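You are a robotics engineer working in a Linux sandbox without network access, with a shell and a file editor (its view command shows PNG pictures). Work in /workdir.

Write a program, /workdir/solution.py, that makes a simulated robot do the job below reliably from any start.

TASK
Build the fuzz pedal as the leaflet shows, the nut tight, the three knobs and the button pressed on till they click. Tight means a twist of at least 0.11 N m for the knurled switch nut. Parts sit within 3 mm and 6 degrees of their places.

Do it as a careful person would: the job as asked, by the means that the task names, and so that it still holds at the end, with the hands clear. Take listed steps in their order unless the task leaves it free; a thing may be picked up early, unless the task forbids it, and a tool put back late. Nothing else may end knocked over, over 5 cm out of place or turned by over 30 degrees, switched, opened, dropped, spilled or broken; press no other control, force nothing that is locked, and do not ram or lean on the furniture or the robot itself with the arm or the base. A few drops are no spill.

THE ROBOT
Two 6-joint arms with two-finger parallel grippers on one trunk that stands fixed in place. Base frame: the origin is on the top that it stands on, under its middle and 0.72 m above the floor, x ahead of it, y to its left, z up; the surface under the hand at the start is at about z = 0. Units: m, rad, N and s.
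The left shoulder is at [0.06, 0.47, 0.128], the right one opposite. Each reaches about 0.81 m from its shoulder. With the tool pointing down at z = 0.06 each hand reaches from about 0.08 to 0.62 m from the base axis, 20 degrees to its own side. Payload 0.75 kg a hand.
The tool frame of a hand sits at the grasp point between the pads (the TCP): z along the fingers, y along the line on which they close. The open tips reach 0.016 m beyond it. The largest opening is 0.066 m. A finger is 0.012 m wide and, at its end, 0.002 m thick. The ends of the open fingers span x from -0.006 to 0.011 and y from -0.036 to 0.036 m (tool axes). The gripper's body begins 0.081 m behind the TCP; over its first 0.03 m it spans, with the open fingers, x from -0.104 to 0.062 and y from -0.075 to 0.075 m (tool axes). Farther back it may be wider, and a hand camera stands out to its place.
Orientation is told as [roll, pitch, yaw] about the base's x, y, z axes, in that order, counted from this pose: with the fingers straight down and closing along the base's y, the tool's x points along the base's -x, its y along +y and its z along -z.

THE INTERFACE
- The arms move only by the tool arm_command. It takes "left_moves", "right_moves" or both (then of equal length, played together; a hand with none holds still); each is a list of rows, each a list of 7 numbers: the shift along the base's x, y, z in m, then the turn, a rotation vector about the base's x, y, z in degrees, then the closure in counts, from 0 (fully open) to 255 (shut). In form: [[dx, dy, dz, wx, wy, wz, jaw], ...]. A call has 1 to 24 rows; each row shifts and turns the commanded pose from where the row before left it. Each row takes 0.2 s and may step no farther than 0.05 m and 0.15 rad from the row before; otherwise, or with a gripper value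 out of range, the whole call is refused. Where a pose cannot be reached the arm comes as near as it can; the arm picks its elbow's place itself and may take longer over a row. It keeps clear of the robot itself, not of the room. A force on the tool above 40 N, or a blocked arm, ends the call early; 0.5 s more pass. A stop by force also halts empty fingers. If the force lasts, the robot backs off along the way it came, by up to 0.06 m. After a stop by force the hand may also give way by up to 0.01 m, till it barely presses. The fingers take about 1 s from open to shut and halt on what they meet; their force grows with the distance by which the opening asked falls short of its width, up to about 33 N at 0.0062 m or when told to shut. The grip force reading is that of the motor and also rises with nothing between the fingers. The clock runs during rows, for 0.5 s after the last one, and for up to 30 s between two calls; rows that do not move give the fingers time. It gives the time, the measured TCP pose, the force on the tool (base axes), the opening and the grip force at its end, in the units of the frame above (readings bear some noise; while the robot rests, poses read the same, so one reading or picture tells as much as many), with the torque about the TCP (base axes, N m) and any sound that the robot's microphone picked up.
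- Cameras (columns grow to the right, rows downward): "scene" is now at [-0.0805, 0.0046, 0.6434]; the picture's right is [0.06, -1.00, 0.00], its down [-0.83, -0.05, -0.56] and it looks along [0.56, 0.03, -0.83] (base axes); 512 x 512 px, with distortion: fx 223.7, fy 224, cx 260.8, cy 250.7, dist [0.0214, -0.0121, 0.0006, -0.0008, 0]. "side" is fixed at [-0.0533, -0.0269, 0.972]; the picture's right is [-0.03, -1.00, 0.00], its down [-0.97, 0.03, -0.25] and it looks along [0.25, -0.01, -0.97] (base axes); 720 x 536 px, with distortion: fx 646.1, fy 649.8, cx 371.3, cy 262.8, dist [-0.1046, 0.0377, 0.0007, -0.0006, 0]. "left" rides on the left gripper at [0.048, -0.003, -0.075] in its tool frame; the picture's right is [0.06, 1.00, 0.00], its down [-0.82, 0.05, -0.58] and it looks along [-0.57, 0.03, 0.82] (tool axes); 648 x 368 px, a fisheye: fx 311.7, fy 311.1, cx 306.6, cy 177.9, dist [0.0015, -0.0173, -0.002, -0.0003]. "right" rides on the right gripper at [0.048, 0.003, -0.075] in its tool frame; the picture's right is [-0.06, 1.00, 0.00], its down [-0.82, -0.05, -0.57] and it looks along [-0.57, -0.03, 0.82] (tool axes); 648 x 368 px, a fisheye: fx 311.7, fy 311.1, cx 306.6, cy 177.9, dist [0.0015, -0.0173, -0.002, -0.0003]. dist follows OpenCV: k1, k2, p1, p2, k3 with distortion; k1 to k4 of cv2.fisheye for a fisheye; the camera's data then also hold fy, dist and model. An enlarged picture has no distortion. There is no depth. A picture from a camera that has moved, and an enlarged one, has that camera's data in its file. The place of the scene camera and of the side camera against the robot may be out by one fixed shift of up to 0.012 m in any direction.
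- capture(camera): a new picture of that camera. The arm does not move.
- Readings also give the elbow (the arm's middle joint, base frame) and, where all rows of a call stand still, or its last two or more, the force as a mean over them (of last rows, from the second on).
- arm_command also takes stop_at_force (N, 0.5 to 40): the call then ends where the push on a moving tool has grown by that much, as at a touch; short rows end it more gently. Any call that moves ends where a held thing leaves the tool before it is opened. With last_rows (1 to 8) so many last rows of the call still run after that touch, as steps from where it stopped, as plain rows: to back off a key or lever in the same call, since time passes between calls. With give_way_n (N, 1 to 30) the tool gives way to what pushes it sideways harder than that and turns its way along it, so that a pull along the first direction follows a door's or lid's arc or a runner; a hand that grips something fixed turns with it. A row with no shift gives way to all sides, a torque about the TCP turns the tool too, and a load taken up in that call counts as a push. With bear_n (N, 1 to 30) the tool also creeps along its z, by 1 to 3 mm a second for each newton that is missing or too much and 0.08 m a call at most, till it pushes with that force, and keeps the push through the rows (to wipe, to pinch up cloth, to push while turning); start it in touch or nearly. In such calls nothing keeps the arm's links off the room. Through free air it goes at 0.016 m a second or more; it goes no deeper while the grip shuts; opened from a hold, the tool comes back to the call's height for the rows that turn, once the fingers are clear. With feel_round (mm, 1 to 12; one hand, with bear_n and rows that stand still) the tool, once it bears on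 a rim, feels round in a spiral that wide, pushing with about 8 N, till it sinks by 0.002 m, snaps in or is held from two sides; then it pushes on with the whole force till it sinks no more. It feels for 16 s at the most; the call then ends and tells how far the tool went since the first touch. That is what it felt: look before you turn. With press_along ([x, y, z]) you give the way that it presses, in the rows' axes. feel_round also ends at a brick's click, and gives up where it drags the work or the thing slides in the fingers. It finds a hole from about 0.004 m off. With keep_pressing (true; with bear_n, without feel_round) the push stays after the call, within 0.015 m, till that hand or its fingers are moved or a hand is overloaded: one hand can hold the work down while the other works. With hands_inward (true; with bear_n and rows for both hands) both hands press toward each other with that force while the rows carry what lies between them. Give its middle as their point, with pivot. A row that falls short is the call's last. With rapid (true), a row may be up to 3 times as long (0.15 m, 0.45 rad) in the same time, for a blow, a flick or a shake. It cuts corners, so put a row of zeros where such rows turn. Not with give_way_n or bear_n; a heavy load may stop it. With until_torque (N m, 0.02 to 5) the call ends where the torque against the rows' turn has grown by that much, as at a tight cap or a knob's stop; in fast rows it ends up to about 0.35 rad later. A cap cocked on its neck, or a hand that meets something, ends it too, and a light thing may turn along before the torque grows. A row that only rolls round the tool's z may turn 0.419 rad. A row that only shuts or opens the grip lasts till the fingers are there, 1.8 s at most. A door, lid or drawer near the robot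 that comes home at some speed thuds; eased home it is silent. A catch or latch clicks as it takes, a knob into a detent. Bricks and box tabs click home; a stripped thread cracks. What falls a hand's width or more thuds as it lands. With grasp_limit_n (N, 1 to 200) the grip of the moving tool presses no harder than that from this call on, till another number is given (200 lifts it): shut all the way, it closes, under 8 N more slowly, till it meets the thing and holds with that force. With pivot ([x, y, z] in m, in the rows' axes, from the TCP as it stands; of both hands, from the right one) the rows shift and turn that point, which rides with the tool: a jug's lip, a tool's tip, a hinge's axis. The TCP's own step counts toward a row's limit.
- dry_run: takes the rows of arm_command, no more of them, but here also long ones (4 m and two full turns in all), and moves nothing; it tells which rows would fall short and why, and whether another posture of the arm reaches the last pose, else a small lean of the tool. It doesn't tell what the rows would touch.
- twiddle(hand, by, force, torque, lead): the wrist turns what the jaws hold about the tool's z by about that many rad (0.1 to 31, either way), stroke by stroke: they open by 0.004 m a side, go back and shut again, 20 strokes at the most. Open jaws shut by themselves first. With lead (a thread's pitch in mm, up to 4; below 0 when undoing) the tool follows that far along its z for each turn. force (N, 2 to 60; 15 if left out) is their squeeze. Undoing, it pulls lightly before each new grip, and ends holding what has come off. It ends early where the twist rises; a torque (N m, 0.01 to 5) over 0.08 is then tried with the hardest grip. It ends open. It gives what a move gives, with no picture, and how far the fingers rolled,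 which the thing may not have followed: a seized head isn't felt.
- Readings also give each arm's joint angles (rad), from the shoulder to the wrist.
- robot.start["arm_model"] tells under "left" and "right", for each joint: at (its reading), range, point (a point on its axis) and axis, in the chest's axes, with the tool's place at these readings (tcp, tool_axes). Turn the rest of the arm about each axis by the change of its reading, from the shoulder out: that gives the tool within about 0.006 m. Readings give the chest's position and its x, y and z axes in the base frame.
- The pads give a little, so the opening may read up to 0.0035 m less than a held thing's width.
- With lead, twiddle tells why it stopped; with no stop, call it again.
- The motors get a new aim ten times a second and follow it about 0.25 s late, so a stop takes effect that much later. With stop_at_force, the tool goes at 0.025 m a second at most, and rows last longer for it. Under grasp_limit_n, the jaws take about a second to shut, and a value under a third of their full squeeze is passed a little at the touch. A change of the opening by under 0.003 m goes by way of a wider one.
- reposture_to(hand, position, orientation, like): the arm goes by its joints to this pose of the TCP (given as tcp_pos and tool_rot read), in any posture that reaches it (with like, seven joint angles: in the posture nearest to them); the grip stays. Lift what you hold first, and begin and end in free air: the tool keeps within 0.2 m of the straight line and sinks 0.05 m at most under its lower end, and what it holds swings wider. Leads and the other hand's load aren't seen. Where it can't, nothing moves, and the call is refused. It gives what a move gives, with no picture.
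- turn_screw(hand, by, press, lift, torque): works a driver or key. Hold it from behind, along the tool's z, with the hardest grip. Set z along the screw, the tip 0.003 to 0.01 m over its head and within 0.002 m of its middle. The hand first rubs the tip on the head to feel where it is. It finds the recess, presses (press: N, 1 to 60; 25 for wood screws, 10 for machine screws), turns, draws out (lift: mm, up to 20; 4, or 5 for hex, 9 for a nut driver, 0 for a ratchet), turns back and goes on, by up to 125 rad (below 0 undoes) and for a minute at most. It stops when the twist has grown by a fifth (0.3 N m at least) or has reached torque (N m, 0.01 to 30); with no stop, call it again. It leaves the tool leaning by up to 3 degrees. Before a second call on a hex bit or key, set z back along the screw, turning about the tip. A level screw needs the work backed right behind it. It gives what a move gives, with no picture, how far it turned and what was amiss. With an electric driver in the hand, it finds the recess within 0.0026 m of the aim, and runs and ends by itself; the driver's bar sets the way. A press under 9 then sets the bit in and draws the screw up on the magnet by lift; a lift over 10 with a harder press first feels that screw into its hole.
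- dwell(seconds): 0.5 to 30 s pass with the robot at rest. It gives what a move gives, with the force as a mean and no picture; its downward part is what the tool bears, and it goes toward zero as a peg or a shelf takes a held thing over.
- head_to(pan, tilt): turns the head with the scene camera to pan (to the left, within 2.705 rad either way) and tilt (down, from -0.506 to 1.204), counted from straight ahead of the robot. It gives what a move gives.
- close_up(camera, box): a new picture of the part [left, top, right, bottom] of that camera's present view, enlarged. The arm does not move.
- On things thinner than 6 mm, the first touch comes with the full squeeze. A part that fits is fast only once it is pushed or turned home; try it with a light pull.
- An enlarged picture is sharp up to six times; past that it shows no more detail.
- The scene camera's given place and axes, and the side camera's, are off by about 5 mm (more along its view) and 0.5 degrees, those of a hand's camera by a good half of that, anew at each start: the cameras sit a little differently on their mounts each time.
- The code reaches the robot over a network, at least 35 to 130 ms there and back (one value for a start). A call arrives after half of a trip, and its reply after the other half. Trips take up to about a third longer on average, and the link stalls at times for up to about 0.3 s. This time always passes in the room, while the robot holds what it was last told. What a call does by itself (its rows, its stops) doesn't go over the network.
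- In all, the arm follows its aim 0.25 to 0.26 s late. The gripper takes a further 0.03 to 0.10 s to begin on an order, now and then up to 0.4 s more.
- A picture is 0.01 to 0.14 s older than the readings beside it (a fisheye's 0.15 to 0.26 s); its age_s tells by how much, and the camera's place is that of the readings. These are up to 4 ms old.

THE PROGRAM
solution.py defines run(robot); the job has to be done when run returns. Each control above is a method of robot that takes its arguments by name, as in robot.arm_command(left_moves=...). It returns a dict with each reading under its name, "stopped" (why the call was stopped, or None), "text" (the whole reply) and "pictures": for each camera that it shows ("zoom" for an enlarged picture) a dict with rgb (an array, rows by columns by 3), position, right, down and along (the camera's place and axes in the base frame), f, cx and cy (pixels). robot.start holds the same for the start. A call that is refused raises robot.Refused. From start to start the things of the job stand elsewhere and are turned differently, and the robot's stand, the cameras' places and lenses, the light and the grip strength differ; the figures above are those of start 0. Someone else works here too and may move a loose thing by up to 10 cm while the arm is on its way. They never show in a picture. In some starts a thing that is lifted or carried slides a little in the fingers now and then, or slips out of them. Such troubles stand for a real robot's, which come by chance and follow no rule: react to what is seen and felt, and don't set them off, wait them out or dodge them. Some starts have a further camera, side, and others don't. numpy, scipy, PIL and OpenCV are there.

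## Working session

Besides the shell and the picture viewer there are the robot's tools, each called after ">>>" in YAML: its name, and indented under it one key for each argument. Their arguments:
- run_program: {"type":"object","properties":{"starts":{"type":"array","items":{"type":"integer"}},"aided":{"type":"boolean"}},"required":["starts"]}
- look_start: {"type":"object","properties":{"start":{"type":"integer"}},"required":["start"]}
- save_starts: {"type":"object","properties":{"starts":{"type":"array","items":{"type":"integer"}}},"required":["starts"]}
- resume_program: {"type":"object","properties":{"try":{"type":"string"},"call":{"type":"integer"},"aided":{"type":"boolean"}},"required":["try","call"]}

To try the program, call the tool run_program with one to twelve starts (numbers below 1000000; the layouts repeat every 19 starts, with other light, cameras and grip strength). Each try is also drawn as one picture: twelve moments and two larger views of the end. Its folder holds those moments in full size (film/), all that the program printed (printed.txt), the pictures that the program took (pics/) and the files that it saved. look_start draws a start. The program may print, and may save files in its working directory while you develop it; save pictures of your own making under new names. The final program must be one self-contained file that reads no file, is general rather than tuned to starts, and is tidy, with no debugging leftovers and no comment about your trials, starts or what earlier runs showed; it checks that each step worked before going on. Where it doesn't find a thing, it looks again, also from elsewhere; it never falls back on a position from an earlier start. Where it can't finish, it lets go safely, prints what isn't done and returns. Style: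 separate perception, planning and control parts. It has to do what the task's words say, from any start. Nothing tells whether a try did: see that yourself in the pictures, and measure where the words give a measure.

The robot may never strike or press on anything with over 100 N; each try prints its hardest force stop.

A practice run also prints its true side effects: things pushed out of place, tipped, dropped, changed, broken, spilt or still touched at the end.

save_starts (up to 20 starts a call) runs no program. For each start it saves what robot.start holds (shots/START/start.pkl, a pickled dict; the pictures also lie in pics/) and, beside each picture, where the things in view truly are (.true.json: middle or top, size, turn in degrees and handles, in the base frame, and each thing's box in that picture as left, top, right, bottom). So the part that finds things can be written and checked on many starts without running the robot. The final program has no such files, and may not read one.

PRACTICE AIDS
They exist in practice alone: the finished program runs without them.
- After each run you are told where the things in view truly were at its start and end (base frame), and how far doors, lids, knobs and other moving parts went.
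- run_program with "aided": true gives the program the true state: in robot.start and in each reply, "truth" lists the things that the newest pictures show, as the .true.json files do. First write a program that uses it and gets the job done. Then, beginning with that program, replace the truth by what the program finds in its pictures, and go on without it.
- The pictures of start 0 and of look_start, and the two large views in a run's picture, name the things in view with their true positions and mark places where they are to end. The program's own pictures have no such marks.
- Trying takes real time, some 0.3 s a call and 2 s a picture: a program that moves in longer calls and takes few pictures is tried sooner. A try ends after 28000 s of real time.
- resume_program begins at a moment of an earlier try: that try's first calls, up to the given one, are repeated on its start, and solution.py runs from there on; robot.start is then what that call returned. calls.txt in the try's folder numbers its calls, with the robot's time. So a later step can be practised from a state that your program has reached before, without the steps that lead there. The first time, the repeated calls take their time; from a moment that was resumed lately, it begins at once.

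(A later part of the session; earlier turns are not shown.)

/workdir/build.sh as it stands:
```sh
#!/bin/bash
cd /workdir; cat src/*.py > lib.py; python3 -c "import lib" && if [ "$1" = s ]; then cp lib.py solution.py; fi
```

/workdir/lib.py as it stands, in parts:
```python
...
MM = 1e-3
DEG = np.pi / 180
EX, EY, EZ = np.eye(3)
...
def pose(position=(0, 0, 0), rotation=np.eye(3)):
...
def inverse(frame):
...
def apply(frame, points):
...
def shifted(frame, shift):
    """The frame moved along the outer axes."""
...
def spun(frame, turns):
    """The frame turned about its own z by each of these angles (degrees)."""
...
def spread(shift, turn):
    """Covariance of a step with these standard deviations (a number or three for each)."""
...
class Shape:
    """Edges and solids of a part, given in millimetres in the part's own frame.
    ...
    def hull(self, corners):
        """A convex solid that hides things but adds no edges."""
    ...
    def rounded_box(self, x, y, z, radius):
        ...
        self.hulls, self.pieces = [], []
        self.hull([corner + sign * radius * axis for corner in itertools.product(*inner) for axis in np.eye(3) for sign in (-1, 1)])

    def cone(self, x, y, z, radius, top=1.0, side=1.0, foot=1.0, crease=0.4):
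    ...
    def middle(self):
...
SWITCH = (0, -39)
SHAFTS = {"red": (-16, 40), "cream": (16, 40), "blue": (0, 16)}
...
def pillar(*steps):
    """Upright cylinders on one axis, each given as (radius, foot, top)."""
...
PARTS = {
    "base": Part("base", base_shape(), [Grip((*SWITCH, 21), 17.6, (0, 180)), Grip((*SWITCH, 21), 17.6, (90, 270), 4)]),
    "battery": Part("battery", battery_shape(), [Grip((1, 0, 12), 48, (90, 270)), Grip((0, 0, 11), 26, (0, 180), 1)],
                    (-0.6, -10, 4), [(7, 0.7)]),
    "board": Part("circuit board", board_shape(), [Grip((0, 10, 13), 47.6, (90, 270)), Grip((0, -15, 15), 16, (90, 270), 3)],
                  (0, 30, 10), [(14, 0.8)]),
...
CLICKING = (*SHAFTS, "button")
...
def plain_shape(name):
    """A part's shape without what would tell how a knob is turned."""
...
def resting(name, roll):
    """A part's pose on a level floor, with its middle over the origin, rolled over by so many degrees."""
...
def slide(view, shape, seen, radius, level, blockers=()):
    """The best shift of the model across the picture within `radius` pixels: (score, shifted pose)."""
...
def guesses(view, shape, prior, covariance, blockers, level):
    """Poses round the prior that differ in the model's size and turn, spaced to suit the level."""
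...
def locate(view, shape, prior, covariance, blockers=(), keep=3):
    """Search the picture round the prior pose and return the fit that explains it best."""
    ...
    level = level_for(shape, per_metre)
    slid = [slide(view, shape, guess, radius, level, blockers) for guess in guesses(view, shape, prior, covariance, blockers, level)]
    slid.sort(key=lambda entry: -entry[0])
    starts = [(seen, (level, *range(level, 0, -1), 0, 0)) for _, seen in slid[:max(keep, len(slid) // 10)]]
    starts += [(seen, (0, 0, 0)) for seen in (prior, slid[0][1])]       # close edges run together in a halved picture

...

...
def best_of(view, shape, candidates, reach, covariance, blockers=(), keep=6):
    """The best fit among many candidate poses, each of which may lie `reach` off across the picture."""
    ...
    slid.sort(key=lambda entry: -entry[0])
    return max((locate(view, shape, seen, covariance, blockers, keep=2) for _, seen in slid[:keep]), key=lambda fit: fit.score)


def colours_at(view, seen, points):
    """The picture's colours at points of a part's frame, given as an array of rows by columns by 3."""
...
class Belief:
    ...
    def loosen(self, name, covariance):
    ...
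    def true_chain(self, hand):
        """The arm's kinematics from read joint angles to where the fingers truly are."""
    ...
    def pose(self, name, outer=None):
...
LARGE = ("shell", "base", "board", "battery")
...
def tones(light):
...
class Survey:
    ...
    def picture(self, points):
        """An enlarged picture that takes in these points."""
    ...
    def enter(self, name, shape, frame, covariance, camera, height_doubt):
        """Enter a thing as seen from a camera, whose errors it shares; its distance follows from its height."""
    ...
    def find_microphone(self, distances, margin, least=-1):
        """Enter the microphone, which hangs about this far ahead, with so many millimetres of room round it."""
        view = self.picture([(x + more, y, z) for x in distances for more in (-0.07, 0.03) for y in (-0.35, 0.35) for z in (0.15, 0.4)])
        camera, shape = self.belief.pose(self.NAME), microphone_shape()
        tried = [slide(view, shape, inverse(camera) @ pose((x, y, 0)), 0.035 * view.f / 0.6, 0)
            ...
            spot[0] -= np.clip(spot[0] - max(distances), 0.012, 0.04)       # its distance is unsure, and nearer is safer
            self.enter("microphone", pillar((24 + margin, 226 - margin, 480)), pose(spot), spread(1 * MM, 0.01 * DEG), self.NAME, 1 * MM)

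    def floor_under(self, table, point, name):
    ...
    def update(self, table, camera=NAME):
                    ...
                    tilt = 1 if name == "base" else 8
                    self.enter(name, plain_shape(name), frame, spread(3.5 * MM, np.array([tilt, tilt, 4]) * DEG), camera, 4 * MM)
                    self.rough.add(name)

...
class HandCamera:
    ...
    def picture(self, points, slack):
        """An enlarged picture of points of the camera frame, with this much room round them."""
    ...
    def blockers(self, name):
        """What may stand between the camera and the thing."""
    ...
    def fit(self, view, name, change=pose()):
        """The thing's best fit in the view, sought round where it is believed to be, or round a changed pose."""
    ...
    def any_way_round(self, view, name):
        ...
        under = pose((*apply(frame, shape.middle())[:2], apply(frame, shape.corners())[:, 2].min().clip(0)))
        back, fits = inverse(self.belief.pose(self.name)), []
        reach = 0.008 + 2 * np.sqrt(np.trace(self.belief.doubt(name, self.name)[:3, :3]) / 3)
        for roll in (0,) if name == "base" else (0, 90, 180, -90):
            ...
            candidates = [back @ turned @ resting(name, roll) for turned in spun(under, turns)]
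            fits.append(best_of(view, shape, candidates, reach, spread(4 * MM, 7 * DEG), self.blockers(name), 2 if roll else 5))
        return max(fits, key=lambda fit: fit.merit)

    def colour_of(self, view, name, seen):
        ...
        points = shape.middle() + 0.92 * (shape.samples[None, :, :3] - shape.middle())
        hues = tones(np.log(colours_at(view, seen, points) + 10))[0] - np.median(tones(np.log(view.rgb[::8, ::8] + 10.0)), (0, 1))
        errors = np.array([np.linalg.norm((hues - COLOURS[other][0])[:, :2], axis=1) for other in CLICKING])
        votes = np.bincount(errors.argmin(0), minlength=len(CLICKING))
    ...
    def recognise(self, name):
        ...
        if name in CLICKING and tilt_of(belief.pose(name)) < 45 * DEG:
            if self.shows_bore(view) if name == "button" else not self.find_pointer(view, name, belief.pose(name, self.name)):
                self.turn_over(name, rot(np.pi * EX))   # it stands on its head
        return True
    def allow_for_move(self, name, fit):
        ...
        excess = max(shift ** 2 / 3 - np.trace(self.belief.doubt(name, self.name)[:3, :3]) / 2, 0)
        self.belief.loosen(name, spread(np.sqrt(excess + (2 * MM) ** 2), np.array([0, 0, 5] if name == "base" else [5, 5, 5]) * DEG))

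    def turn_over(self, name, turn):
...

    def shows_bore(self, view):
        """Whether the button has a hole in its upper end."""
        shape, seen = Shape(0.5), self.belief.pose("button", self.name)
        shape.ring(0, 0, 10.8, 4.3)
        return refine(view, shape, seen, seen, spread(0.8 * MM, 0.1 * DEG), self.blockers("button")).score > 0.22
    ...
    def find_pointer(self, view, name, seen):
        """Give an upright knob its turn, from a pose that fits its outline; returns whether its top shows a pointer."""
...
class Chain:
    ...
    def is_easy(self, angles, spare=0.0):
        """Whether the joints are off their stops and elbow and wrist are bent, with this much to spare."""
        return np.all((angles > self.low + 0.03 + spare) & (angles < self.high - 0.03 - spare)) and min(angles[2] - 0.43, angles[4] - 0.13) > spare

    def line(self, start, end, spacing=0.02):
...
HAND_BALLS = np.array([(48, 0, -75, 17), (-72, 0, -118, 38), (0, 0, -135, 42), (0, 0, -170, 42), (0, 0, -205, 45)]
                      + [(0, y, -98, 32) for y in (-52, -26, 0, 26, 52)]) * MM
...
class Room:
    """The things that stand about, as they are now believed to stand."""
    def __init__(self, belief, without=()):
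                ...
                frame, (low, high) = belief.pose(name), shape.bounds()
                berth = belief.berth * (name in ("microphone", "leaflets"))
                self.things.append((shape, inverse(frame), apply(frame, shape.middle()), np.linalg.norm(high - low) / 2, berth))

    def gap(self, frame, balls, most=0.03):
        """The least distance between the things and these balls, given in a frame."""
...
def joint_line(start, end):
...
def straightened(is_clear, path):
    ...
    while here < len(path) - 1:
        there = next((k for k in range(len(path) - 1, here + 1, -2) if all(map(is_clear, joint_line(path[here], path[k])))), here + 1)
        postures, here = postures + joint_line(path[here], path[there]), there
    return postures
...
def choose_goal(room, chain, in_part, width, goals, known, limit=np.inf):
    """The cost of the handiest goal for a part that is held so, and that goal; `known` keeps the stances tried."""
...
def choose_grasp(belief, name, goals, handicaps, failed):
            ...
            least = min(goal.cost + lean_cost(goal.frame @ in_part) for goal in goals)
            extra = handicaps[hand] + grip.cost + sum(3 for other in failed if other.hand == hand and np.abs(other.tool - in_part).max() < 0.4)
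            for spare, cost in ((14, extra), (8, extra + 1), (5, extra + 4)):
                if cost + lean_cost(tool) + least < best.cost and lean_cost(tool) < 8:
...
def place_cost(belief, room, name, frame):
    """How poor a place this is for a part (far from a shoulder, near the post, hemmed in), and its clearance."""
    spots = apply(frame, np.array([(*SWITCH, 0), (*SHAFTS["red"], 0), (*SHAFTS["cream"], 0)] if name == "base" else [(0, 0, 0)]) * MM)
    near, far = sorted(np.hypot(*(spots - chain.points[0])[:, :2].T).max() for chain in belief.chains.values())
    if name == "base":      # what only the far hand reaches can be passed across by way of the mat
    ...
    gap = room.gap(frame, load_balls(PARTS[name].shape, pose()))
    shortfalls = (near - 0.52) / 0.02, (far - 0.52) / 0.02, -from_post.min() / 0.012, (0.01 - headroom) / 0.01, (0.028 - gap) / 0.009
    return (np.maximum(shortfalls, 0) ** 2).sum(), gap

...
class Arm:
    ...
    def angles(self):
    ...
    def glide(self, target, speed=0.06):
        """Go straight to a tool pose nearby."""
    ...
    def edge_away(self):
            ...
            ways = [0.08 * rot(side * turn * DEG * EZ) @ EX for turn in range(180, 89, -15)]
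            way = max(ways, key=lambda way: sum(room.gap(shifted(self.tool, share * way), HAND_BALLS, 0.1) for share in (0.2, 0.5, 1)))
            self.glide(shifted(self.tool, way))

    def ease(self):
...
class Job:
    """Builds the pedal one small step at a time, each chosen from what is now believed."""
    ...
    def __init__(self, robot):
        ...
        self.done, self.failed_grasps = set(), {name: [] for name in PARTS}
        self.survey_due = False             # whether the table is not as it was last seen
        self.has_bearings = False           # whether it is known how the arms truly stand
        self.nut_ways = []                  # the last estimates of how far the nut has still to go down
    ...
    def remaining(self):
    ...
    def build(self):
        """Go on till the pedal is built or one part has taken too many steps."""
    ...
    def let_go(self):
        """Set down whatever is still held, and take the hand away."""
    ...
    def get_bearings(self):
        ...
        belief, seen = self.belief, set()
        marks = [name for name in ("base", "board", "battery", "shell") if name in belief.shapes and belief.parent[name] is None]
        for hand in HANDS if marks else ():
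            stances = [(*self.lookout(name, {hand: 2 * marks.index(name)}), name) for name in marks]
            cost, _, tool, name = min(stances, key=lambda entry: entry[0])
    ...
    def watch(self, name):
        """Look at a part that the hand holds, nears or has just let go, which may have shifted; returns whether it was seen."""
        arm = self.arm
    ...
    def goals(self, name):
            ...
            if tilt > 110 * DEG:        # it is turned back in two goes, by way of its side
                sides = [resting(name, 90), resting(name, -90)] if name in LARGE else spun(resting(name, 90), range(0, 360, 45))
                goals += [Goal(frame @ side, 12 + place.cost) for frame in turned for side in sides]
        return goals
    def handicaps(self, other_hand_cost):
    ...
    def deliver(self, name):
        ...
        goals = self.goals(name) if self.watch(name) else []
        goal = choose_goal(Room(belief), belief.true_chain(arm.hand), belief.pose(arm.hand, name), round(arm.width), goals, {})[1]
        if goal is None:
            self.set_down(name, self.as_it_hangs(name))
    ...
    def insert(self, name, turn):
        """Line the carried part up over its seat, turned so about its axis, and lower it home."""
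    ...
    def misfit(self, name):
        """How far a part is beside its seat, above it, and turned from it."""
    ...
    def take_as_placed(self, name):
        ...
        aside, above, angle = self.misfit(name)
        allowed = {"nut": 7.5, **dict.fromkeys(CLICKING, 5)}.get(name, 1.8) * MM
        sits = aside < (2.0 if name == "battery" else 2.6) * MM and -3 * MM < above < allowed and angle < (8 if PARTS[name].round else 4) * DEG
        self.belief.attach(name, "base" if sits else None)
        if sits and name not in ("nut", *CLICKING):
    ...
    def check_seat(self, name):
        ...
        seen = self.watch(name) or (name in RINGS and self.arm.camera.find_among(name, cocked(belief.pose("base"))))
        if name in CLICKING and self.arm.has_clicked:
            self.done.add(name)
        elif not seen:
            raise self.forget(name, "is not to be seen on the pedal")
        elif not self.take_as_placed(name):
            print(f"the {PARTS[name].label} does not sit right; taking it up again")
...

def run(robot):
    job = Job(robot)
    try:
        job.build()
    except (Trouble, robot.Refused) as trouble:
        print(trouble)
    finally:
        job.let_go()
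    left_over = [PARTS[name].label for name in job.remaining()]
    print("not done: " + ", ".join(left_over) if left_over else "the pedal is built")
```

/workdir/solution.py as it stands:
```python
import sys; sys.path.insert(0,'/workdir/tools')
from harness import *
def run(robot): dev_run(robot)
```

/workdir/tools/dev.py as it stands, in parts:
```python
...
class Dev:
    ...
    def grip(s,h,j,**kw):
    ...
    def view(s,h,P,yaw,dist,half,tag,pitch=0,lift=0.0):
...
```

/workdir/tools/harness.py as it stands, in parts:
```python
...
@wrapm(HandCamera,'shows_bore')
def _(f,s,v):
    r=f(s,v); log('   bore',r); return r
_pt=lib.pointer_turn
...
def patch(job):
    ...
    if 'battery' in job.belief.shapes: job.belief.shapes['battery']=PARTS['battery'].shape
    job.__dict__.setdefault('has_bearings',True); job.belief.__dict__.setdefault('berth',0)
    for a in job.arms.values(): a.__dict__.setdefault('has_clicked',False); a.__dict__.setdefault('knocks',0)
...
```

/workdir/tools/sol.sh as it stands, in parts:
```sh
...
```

```bash
cd /workdir && python3 - <<'E'
import sys; sys.path.insert(0,'tools')
from ed import *
sub('src/20_shape.py','''        self.hull([corner + sign * radius * axis for corner in itertools.product(*inner) for axis in np.eye(3) for sign in (-1, 1)])
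''','''        self.hull([corner + radius * way for corner in itertools.product(*inner) for way in (EX, EY, EZ, -EX, -EY, -EZ)])
''')
sub('src/30_fit.py',('''    slid = [slide(view, shape, guess, radius, level, blockers) for guess in guesses(view, shape, prior, covariance, blockers, level)]
''','''    slid = [slide(view, shape, guess, radius, level, blockers)
            for guess in guesses(view, shape, prior, covariance, blockers, level)]
'''),('''    return max((locate(view, shape, seen, covariance, blockers, keep=2) for _, seen in slid[:keep]), key=lambda fit: fit.score)
''','''    fits = [locate(view, shape, seen, covariance, blockers, keep=2) for _, seen in slid[:keep]]
    return max(fits, key=lambda fit: fit.score)
'''))
sub('src/40_survey.py',('''        view = self.picture([(x + more, y, z) for x in distances for more in (-0.07, 0.03) for y in (-0.35, 0.35) for z in (0.15, 0.4)])
''','''        view = self.picture(list(itertools.product((min(distances) - 0.07, max(distances) + 0.03), (-0.35, 0.35), (0.15, 0.4))))
'''.replace('list(itertools.product((min(distances) - 0.07, max(distances) + 0.03), (-0.35, 0.35), (0.15, 0.4)))','[(x + more, y, z) for x in distances for more in (-0.07, 0.03)\n                             for y in (-0.35, 0.35) for z in (0.15, 0.4)]')),
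('''            self.enter("microphone", pillar((24 + margin, 226 - margin, 480)), pose(spot), spread(1 * MM, 0.01 * DEG), self.NAME, 1 * MM)
''','''            keep_out = pillar((24 + margin, 226 - margin, 480))
            self.enter("microphone", keep_out, pose(spot), spread(1 * MM, 0.01 * DEG), self.NAME, 1 * MM)
'''),
('''                    self.enter(name, plain_shape(name), frame, spread(3.5 * MM, np.array([tilt, tilt, 4]) * DEG), camera, 4 * MM)
''','''                    covariance = spread(3.5 * MM, np.array([tilt, tilt, 4]) * DEG)
                    self.enter(name, plain_shape(name), frame, covariance, camera, 4 * MM)
'''))
sub('src/45_eyes.py',('''            fits.append(best_of(view, shape, candidates, reach, spread(4 * MM, 7 * DEG), self.blockers(name), 2 if roll else 5))
''','''            fits.append(best_of(view, shape, candidates, reach, covariance, self.blockers(name), 2 if roll else 5))
'''),
('''        back, fits = inverse(self.belief.pose(self.name)), []
''','''        back, covariance, fits = inverse(self.belief.pose(self.name)), spread(4 * MM, 7 * DEG), []
'''),
('''        hues = tones(np.log(colours_at(view, seen, points) + 10))[0] - np.median(tones(np.log(view.rgb[::8, ::8] + 10.0)), (0, 1))
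''','''        usual = np.median(tones(np.log(view.rgb[::8, ::8] + 10.0)), (0, 1))
        hues = tones(np.log(colours_at(view, seen, points) + 10))[0] - usual
'''),
('''            if self.shows_bore(view) if name == "button" else not self.find_pointer(view, name, belief.pose(name, self.name)):
''','''            seen = belief.pose(name, self.name)
            if self.shows_bore(view, seen) if name == "button" else not self.find_pointer(view, name, seen):
'''),
('''    def shows_bore(self, view):
        """Whether the button has a hole in its upper end."""
        shape, seen = Shape(0.5), self.belief.pose("button", self.name)
''','''    def shows_bore(self, view, seen):
        """Whether the button has a hole in its upper end."""
        shape = Shape(0.5)
'''),
('''        self.belief.loosen(name, spread(np.sqrt(excess + (2 * MM) ** 2), np.array([0, 0, 5] if name == "base" else [5, 5, 5]) * DEG))
''','''        tilt = 0 if name == "base" else 5
        self.belief.loosen(name, spread(np.sqrt(excess + (2 * MM) ** 2), np.array([tilt, tilt, 5]) * DEG))
'''))
sub('src/50_kinematics.py','''        return np.all((angles > self.low + 0.03 + spare) & (angles < self.high - 0.03 - spare)) and min(angles[2] - 0.43, angles[4] - 0.13) > spare
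''','''        from_stops = np.minimum(angles - self.low, self.high - angles).min()
        return min(from_stops - 0.03, angles[2] - 0.43, angles[4] - 0.13) > spare
''')
sub('src/55_room.py',('''                berth = belief.berth * (name in ("microphone", "leaflets"))
                self.things.append((shape, inverse(frame), apply(frame, shape.middle()), np.linalg.norm(high - low) / 2, berth))
''','''                radius, berth = np.linalg.norm(high - low) / 2, belief.berth * (name in ("microphone", "leaflets"))
                self.things.append((shape, inverse(frame), apply(frame, shape.middle()), radius, berth))
'''),
('''        there = next((k for k in range(len(path) - 1, here + 1, -2) if all(map(is_clear, joint_line(path[here], path[k])))), here + 1)
''','''        cuts = (k for k in range(len(path) - 1, here + 1, -2) if all(map(is_clear, joint_line(path[here], path[k]))))
        there = next(cuts, here + 1)
'''))
sub('src/60_grasps.py',('''            extra = handicaps[hand] + grip.cost + sum(3 for other in failed if other.hand == hand and np.abs(other.tool - in_part).max() < 0.4)
''','''            failures = sum(other.hand == hand and np.abs(other.tool - in_part).max() < 0.4 for other in failed)
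            extra = handicaps[hand] + grip.cost + 3 * failures
'''),
('''    spots = apply(frame, np.array([(*SWITCH, 0), (*SHAFTS["red"], 0), (*SHAFTS["cream"], 0)] if name == "base" else [(0, 0, 0)]) * MM)
''','''    worked_at = (SWITCH, SHAFTS["red"], SHAFTS["cream"]) if name == "base" else [(0, 0)]
    spots = apply(frame, np.array([(x, y, 0) for x, y in worked_at]) * MM)
'''),
('''    shortfalls = (near - 0.52) / 0.02, (far - 0.52) / 0.02, -from_post.min() / 0.012, (0.01 - headroom) / 0.01, (0.028 - gap) / 0.009
''','''    shortfalls = ((near - 0.52) / 0.02, (far - 0.52) / 0.02, -from_post.min() / 0.012,
                  (0.01 - headroom) / 0.01, (0.028 - gap) / 0.009)
'''))
sub('src/70_arm.py','''            way = max(ways, key=lambda way: sum(room.gap(shifted(self.tool, share * way), HAND_BALLS, 0.1) for share in (0.2, 0.5, 1)))
            self.glide(shifted(self.tool, way))
''','''            gaps = [sum(room.gap(shifted(self.tool, share * way), HAND_BALLS, 0.1) for share in (0.2, 0.5, 1)) for way in ways]
            self.glide(shifted(self.tool, ways[np.argmax(gaps)]))
'''.replace("for share in (0.2, 0.5, 1)) for way in ways]","for share in (0.2, 0.5, 1))\n                    for way in ways]"))
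sub('src/80_steps.py',('''        marks = [name for name in ("base", "board", "battery", "shell") if name in belief.shapes and belief.parent[name] is None]
''','''        marks = [name for name in ("base", "board", "battery", "shell")
                 if name in belief.shapes and belief.parent[name] is None]
'''),
('''"""Look at a part that the hand holds, nears or has just let go, which may have shifted; returns whether it was seen."""''','''"""Look at a part at the hand, which may have shifted; returns whether it was seen."""'''),
('''                sides = [resting(name, 90), resting(name, -90)] if name in LARGE else spun(resting(name, 90), range(0, 360, 45))
''','''                on_side = resting(name, 90)
                sides = [on_side, resting(name, -90)] if name in LARGE else spun(on_side, range(0, 360, 45))
'''),
('''        goal = choose_goal(Room(belief), belief.true_chain(arm.hand), belief.pose(arm.hand, name), round(arm.width), goals, {})[1]
''','''        in_part = belief.pose(arm.hand, name)
        _, goal = choose_goal(Room(belief), belief.true_chain(arm.hand), in_part, round(arm.width), goals, {})
'''),
('''        allowed = {"nut": 7.5, **dict.fromkeys(CLICKING, 5)}.get(name, 1.8) * MM
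        sits = aside < (2.0 if name == "battery" else 2.6) * MM and -3 * MM < above < allowed and angle < (8 if PARTS[name].round else 4) * DEG
''','''        highest = {"nut": 7.5, **dict.fromkeys(CLICKING, 5)}.get(name, 1.8) * MM
        sits = (aside < (2.0 if name == "battery" else 2.6) * MM and -3 * MM < above < highest
                and angle < (8 if PARTS[name].round else 4) * DEG)
'''),
('''        if name in CLICKING and self.arm.has_clicked:
            self.done.add(name)
        elif not seen:''','''        if name in CLICKING and self.arm.has_clicked:
            self.done.add(name)
            if seen and self.misfit(name)[2] > 6 * DEG:
                self.flaws.append(f"the {PARTS[name].label} has clicked on askew")
        elif not seen:'''),
('''        self.survey_due = False             # whether the table is not as it was last seen
''','''        self.flaws = []                     # what is amiss and cannot be undone
        self.survey_due = False             # whether the table is not as it was last seen
'''))
between('src/80_steps.py','def run(robot):',None,'''def run(robot):
    job = Job(robot)
    try:
        job.build()
    except Exception as error:      # whatever it is, the hand still has to let go
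        print(f"stopped by {error!r}")
    job.let_go()
    left_over = job.flaws + [PARTS[name].label for name in job.remaining()]
    print("not done: " + ", ".join(left_over) if left_over else "the pedal is built")
''')
sub('tools/harness.py',('''def _(f,s,v):
    r=f(s,v); log('   bore',r)''','''def _(f,s,v,seen):
    r=f(s,v,seen); log('   bore',r)'''),("job.__dict__.setdefault('has_bearings',True);","job.__dict__.setdefault('has_bearings',True); job.__dict__.setdefault('flaws',[]);"))
E
./build.sh; grep -c '.\{126,\}' lib.py; tools/sol.sh 045_start57 583; cat solution.py; sed -n 580,584p runs/045_start57*/calls.txt | cut -c1-100
```

```text
0
import sys; sys.path.insert(0,'/workdir/tools')
from harness import *
def run(robot): dev_run(robot, resume=('045_start57', 583))
580 767.2 s arm_command
581 767.3 s close_up
582 767.5 s close_up
583 767.7 s close_up
584 772.9 s arm_command
```

>>> resume_program:
  try: "045_start57"
  call: 583
  aided: true

```text
start 57: the program ran to its end; ended at 879 s after 79 calls; force stops 0; side effects: none; picture: runs/046_start57/film.png
truly, at the start (base frame, m): pedal base middle [0.178, -0.026, 0.029], turned 70.0 degrees; block battery middle [0.26, 0.122, 0.014], turned -4.0 degrees; circuit board middle [0.121, 0.114, 0.022], turned 174.0 degrees; pedal shell middle [0.087, 0.259, 0.02], turned -113.0 degrees; nylon washer middle [0.16, -0.12, 0.017], turned -90.0 degrees; knurled switch nut middle [0.361, -0.065, 0.004], turned 97.0 degrees; footswitch button middle [0.076, 0.042, 0.006], turned 155.0 degrees; blue pedal knob middle [0.132, -0.16, 0.016], turned 103.0 degrees; red pedal knob middle [0.102, -0.262, 0.008], turned -121.0 degrees; cream pedal knob middle [0.358, 0.025, 0.008],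 turned -82.0 degrees; boom microphone middle [0.38, -0.17, 0.287], turned 90.0 degrees; pedal leaflet middle [0.504, -0.02, 0.133], turned -90.0 degrees; case board middle [0.205, 0.23, 0.008], turned -90.0 degrees; knob board middle [0.19, -0.175, 0.008], turned -90.0 degrees; pickup leaflet middle [0.504, 0.405, 0.133], turned -90.0 degrees
truly, at the end (base frame, m): pedal base middle [0.177, -0.014, 0.029], turned 65.0 degrees; block battery middle [0.186, -0.018, 0.014], turned 65.0 degrees; circuit board middle [0.15, -0.001, 0.028], turned 64.0 degrees; pedal shell middle [0.178, -0.014, 0.019], turned 63.0 degrees; nylon washer middle [0.212, -0.03, 0.035], turned 84.0 degrees; knurled switch nut middle [0.212, -0.031, 0.04], turned 8.0 degrees; footswitch button middle [0.212, -0.031, 0.056], turned -22.0 degrees; blue pedal knob middle [0.163, -0.007, 0.043], turned 64.0 degrees; red pedal knob middle [0.134, -0.011, 0.043], turned 66.0 degrees; cream pedal knob middle [0.148, 0.018, 0.043], turned 67.0 degrees; pickup leaflet middle [0.504, 0.405, 0.133], turned -90.0 degrees; boom microphone middle [0.38, -0.17, 0.287], turned 90.0 degrees; case board middle [0.205, 0.23, 0.008], turned -90.0 degrees; knob board middle [0.19, -0.175, 0.008], turned -90.0 degrees
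[]
calls 662 t 879 real 169
```

```bash
cd /workdir && grep -E "pointer|fit blue|lined up blue|== seat" runs/046_start57/log.txt | sed -E 's/ +/ /g' | cut -c1-130 | head -30; tools/sol.sh 045_start58 674; cat solution.py
```

```text
[586] fit blue 0.79 74 chi 0 f1506 innov [ 0.2 0.3 -0.5 0.3 0.4 -0. ] sd [4.6 4.5 4.1 8. 8. 4. ] 0.5s
[586] pointer [1.71, 0.46]
[588] fit blue 0.86 122 chi 3 f1641 innov [-0.6 0.2 0.5 -0.4 0.4 5.1] sd [1.8 1. 1.1 0.3 0.4 6.4] 0.2s
[588] pointer [0.0, 1.67]
[588] fit blue 0.86 122 chi 2 f1641 innov [-0.6 0.2 0.5 -0.4 0.4 0. ] sd [1.7 1.1 1.1 0.3 0.4 6.4] 0.1s
[593] fit blue 0.89 124 chi 0 f1671 innov [-0.3 0. 0.2 -0.1 0.2 -0.1] sd [1.4 1. 1. 1.5 1.5 1.6] 0.3s
[593] pointer [0.0, 1.48]
[593] fit blue 0.89 124 chi 0 f1671 innov [-0.3 0. 0.2 -0.1 0.2 -0.1] sd [1.4 1. 1. 1.5 1.5 1.6] 0.2s
[597] fit blue 0.84 99 chi 0 f1696 innov [-0.3 0.2 -0. 0.1 0.1 0.1] sd [1.3 1.2 1.2 3.4 3.4 3.4] 0.4s
[597] pointer [0.01, 1.27]
[597] fit blue 0.84 99 chi 0 f1696 innov [-0.3 0.2 -0. 0.1 0.1 -0.7] sd [1.3 1.2 1.2 3.4 3.4 3.4] 0.2s
[600] fit blue 0.84 98 chi 0 f1729 innov [ 0. 0. 0.2 -0.1 -0. -0.1] sd [0.5 0.5 0.6 1.5 1.5 1.6] 0.4s
[600] pointer [0.0, 1.59]
[600] fit blue 0.84 98 chi 0 f1729 innov [ 0. 0. 0.2 -0.1 -0. -0.3] sd [0.5 0.5 0.6 1.5 1.5 1.6] 0.2s
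[605] fit blue 0.84 99 chi 0 f1729 innov [ 0. 0. 0.1 -0. -0. -0. ] sd [0.5 0.5 0.6 1.5 1.5 1.6] 0.2s
[605] pointer [0.01, 1.64]
[605] fit blue 0.84 99 chi 0 f1729 innov [ 0. 0. 0.1 -0. -0. -0.3] sd [0.5 0.5 0.6 1.5 1.5 1.6] 0.2s
[606] lined up blue True [-0.3 0.1 14.4 -0.1 0.1 -0.1] true [ 1.3 -2.2 14. 0. 0. -2. ] tilt 0
[610] fit blue 0.87 102 chi 0 f1729 innov [-0. -0. 0. -0.1 0. -0. ] sd [0.5 0.5 0.6 1.5 1.5 1.6] 0.2s
[610] pointer [0.0, 1.65]
[610] fit blue 0.87 102 chi 0 f1729 innov [-0. -0. 0. -0.1 0. -0.2] sd [0.5 0.5 0.6 1.5 1.5 1.6] 0.2s
[616] fit blue 0.82 115 chi 1 f1613 innov [-0.2 0.9 0.4 0.3 0.5 -0.1] sd [1.3 0.9 1.1 1.5 1.5 1.6] 0.2s
[616] pointer [-0.0, 1.61]
[616] fit blue 0.82 115 chi 1 f1613 innov [-0.2 0.9 0.4 0.3 0.5 0.1] sd [1.3 0.9 1.1 1.5 1.5 1.6] 0.2s
[616] == seat blue clicked True [-0.5 1.8 1.3 0.3 0.3 0. ] true [ 1.8 -0.8 1. 0. 0. -1. ] tilt 0 True
[657] == seat button clicked True [ 0. 0.7 -1.6 0.3 0.1 119.9] true [ -0.6 0.1 0. 0. 0. -87. ] tilt 0 True
import sys; sys.path.insert(0,'/workdir/tools')
from harness import *
def run(robot): dev_run(robot, resume=('045_start58', 674))
```

>>> resume_program:
  try: "045_start58"
  call: 674
  aided: true

```text
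start 58: the program ran to its end; ended at 1020 s after 62 calls; force stops 0; side effects: none; picture: runs/047_start58/film.png
truly, at the start (base frame, m): pedal base middle [0.199, 0.118, 0.029], turned 95.0 degrees; block battery middle [0.315, 0.347, 0.017], turned 115.0 degrees; circuit board middle [0.316, 0.164, 0.023], turned 64.0 degrees; pedal shell middle [0.42, 0.204, 0.018], turned 162.0 degrees; nylon washer middle [0.26, -0.07, 0.017], turned -90.0 degrees; knurled switch nut middle [0.256, -0.178, 0.012], turned -106.0 degrees; footswitch button middle [0.161, 0.029, 0.006], turned -105.0 degrees; blue pedal knob middle [0.301, -0.133, 0.016], turned 93.0 degrees; red pedal knob middle [0.42, 0.026, 0.008], turned -52.0 degrees; cream pedal knob middle [0.365, -0.217, 0.008], turned -128.0 degrees; boom microphone middle [0.48, -0.12, 0.287], turned 90.0 degrees; knob board middle [0.29, -0.125, 0.008], turned -90.0 degrees; case board middle [0.302, 0.277, 0.008], turned -96.0 degrees; pedal leaflet middle [0.604, 0.03, 0.133], turned -90.0 degrees; pickup leaflet middle [0.604, 0.455, 0.133], turned -90.0 degrees
truly, at the end (base frame, m): pedal base middle [0.26, 0.009, 0.029], turned 82.0 degrees; block battery middle [0.27, 0.009, 0.014], turned 82.0 degrees; circuit board middle [0.23, 0.014, 0.028], turned 82.0 degrees; pedal shell middle [0.26, 0.01, 0.019], turned 82.0 degrees; nylon washer middle [0.299, 0.004, 0.035], turned 33.0 degrees; knurled switch nut middle [0.299, 0.004, 0.04], turned 103.0 degrees; footswitch button middle [0.299, 0.004, 0.056], turned 157.0 degrees; blue pedal knob middle [0.244, 0.012, 0.043], turned 82.0 degrees; red pedal knob middle [0.155, -0.123, 0.008], turned 115.0 degrees; cream pedal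 knob middle [0.219, 0.018, 0.042], turned 148.0 degrees; case board middle [0.302, 0.277, 0.008], turned -96.0 degrees; pickup leaflet middle [0.604, 0.455, 0.133], turned -90.0 degrees; knob board middle [0.29, -0.125, 0.008], turned -90.0 degrees; boom microphone middle [0.48, -0.12, 0.287], turned 90.0 degrees
[]
calls 736 t 1020 real 121
```

```bash
cd /workdir && ls runs/047_start58 runs/047_start58/film runs/047_start58/pics | head -50; head -30 runs/047_start58/log.txt | sed -E 's/ +/ /g' | cut -c1-150; grep "== seat \(red\|cream\)" runs/045_start58/log.txt | cut -c1-140; python3 tools/mont.py v/a.jpg 4 0.6 $(ls runs/047_start58/ov/*.jpg | head -8)
```

```text
runs/047_start58:
calls.txt
cp_674.pkl
cp_697.pkl
cp_708.pkl
film
film.png
log.txt
moves.pkl
ov
pics
printed.txt
solution.py

runs/047_start58/film:
00_0s.png
01_33s.png
02_96s.png
03_128s.png
04_181s.png
05_227s.png
06_329s.png
07_409s.png
08_571s.png
09_705s.png
10_920s.png
11_1020s.png

runs/047_start58/pics:
725_zoom.json
725_zoom.png
727_zoom.json
727_zoom.png
728_zoom.json
728_zoom.png
731_zoom.json
731_zoom.png
732_zoom.json
732_zoom.png
740_zoom.json
740_zoom.png
746_zoom.json
746_zoom.png
747_zoom.json
747_zoom.png
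751_zoom.json
751_zoom.png
753_zoom.json
753_zoom.png
756_zoom.json
[674] == step blue t=935
[674] >> deliver blue
[675] fit blue 0.81 96 chi 1 f1769 innov [-0.8 0.3 -0.8 0.9 0.3 -0.5] sd [1.2 1.2 1.2 3.4 3.4 3.4] 0.3s
[675] pointer [-0.01, 1.13]
[675] fit blue 0.81 96 chi 1 f1769 innov [-0.8 0.2 -0.8 0.9 0.3 0.6] sd [1.2 1.2 1.2 3.4 3.4 3.4] 0.2s
[675] >> insert blue
[676] t=939 r 9 [-56.9 146.8 21.6] p [251.2 8.8 92.3] F [-6.2, -17.1, -3.2] Tz 0.01 w 16.1 26.4 
[677] fit shell 0.86 101 chi 2 f734 innov [-1.8 1.2 -0.6 -0. -0.2 -1. ] sd [2. 2. 1.1 0.3 0.3 1.1] 0.2s
[678] fit blue 0.88 104 chi 12 f1764 innov [-0. 0. 0.1 -0.1 0.1 -5.7] sd [0.5 0.5 0.6 1.5 1.5 1.6] 0.2s
[678] pointer [-0.0, 1.14]
[678] fit blue 0.89 107 chi 0 f1764 innov [ 0. 0. 0.1 -0.2 0. -0.1] sd [0.5 0.5 0.6 1.5 1.5 1.6] 0.2s
[679] t=941 r 6 [ 0.7 -3.1 -22.7] p [252. 7.2 73.1] F [0.8, 2.8, 4.2] Tz 0.05 w 16.1 25.8 
[679] lower from [-0.1 -1.1 16.9 -0.3 -0.1 -0.3]
[680] t=942 r 3 [-1.2 1.7 -0.8] p [251.7 8.8 71.7] F [-0.7, -2.1, 2.9] Tz 0.06 w 16.1 25.9 
[680] lower to 15.0 [ 1.5 -0.6 15.5 -0.1 -0.3 -0. ]
[681] fit shell 0.86 89 chi 1 f662 innov [-0.1 -0.2 0. -0.1 -0.4 -0.1] sd [1.7 1.3 0.9 0.2 0.3 1.1] 0.3s
[682] fit blue 0.87 104 chi 0 f1764 innov [ 0. 0. 0. 0. -0. -0.] sd [0.5 0.5 0.6 1.5 1.5 1.6] 0.2s
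[682] pointer [0.0, 1.44]
[682] fit blue 0.87 104 chi 0 f1764 innov [ 0. 0. 0. 0. -0. -0.1] sd [0.5 0.5 0.6 1.5 1.5 1.6] 0.2s
[683] t=945 r 3 [-0.4 -2.5 2.2] p [250.5 6.1 67.9] F [-1.1, -1.6, -0.7] Tz 0.01 w 16.1 26.0 
[684] t=946 r 3 [0.7 1.8 2.8] p [250.6 6.1 70.6] F [-4.4, -13.0, -2.2] Tz 0.0 w 16.1 26.2 
[685] t=947 r 3 [ 0.3 0.2 -1. ] p [250.7 6.6 70.8] F [-1.0, -3.3, 1.0] Tz 0.0 w 16.1 26.1 
[685] lined up blue True [-0.7 0.3 14.5 0.1 0.3 0.2] true [-0.4 1.1 16. 0. 0. 0. ] tilt 1
[685] lower from [-0.7 0.3 14.5 0.1 0.3 0.2]
[686] t=948 r 3 [-0.2 -0.4 -3.8] p [251.3 7.9 68.5] F [1.7, 4.5, 2.1] Tz -0.03 w 16.1 25.8 
[687] t=949 r 3 [-0.2 -0.6 -5. ] p [251.1 7.3 64.5] F [0.9, 2.6, 2.9] Tz -0.01 w 16.1 26.4 
[688] t=950 r 3 [-0. -0. -3.8] p [251.3 6.9 63.3] F [-0.5, -3.8, 2.2] Tz -0.07 w 16.1 25.6 
[689] t=952 r 3 [-0.6 0.2 -2.1] p [250.9 6.6 60.6] F [-0.7, -3.2, 4.0] Tz 0.05 w 16.1 26.3 
[689] lower to 4.0 [-0.5 0.1 4.3 0. 0.1 -0. ]
[690] fit blue 0.88 105 chi 0 f1764 innov [-0. -0. -0. 0. 0. -0.1] sd [0.5 0.5 0.6 1.5 1.5 1.6] 0.2s
[598] == seat red clicked True [ 0.  -0.   0.4  0.3  0.1 -0. ] true [ 0.8 -0.4  1.   0.   0.   0. ] tilt 0 True
[663] == seat cream clicked True [-0.7 -0.   0.5 -0.  -0.7  0.7] true [ 0.9 -0.   1.   0.   0.   0. ] tilt 0 True
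```

View /workdir/v/a.jpg

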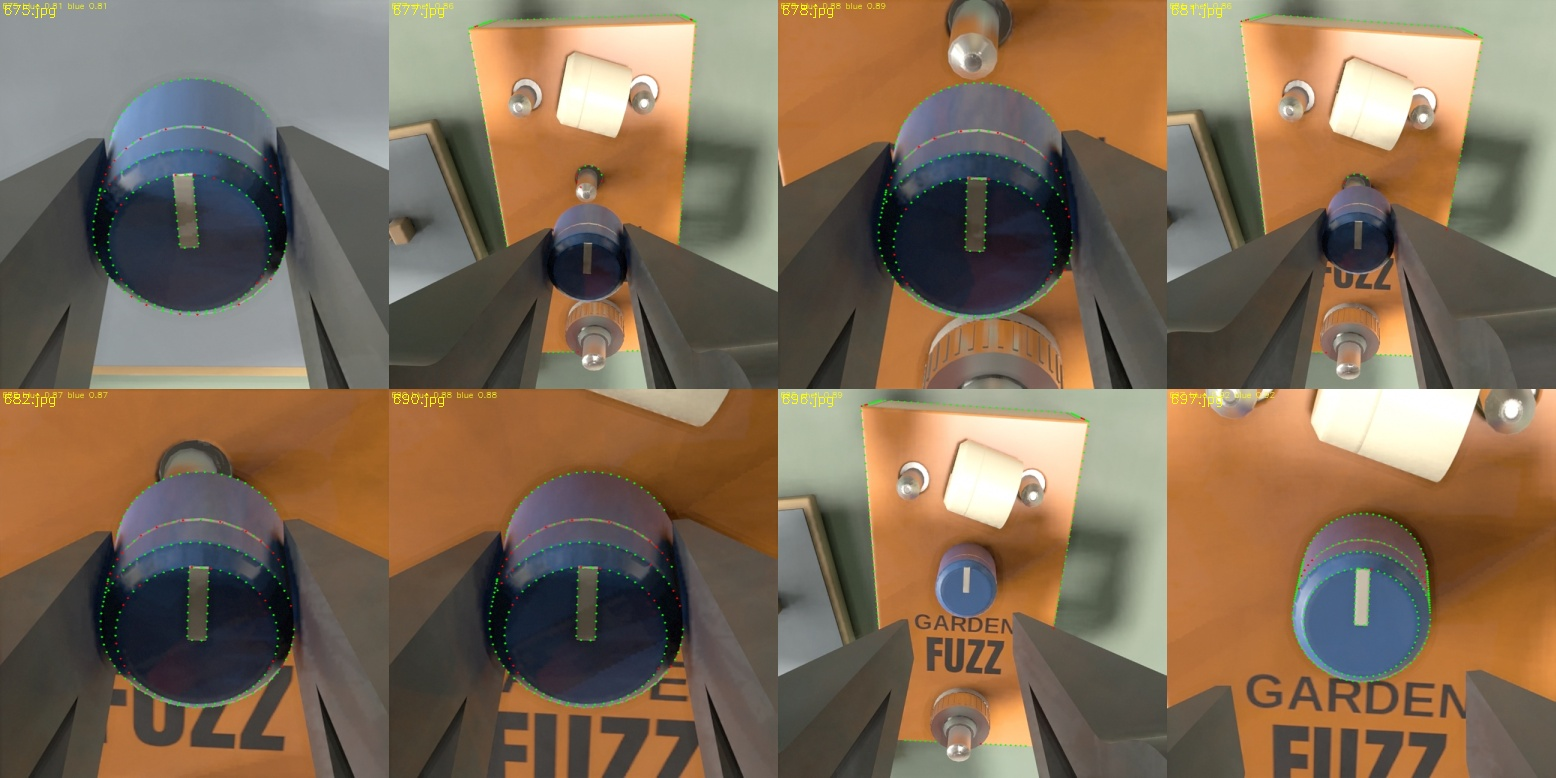

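```bash
cd /workdir && ./build.sh s && grep -n "truth\|open(\|harness\|import " solution.py; cp -r src /tmp/src_048; wc -l solution.py
```

```text
8:import contextlib
9:import copy
10:import functools
11:import itertools
12:from dataclasses import dataclass, field
14:import cv2
15:import numpy as np
16:from scipy.linalg import block_diag
17:from scipy.spatial import ConvexHull
18:from scipy.spatial.transform import Rotation
2654 solution.py
```

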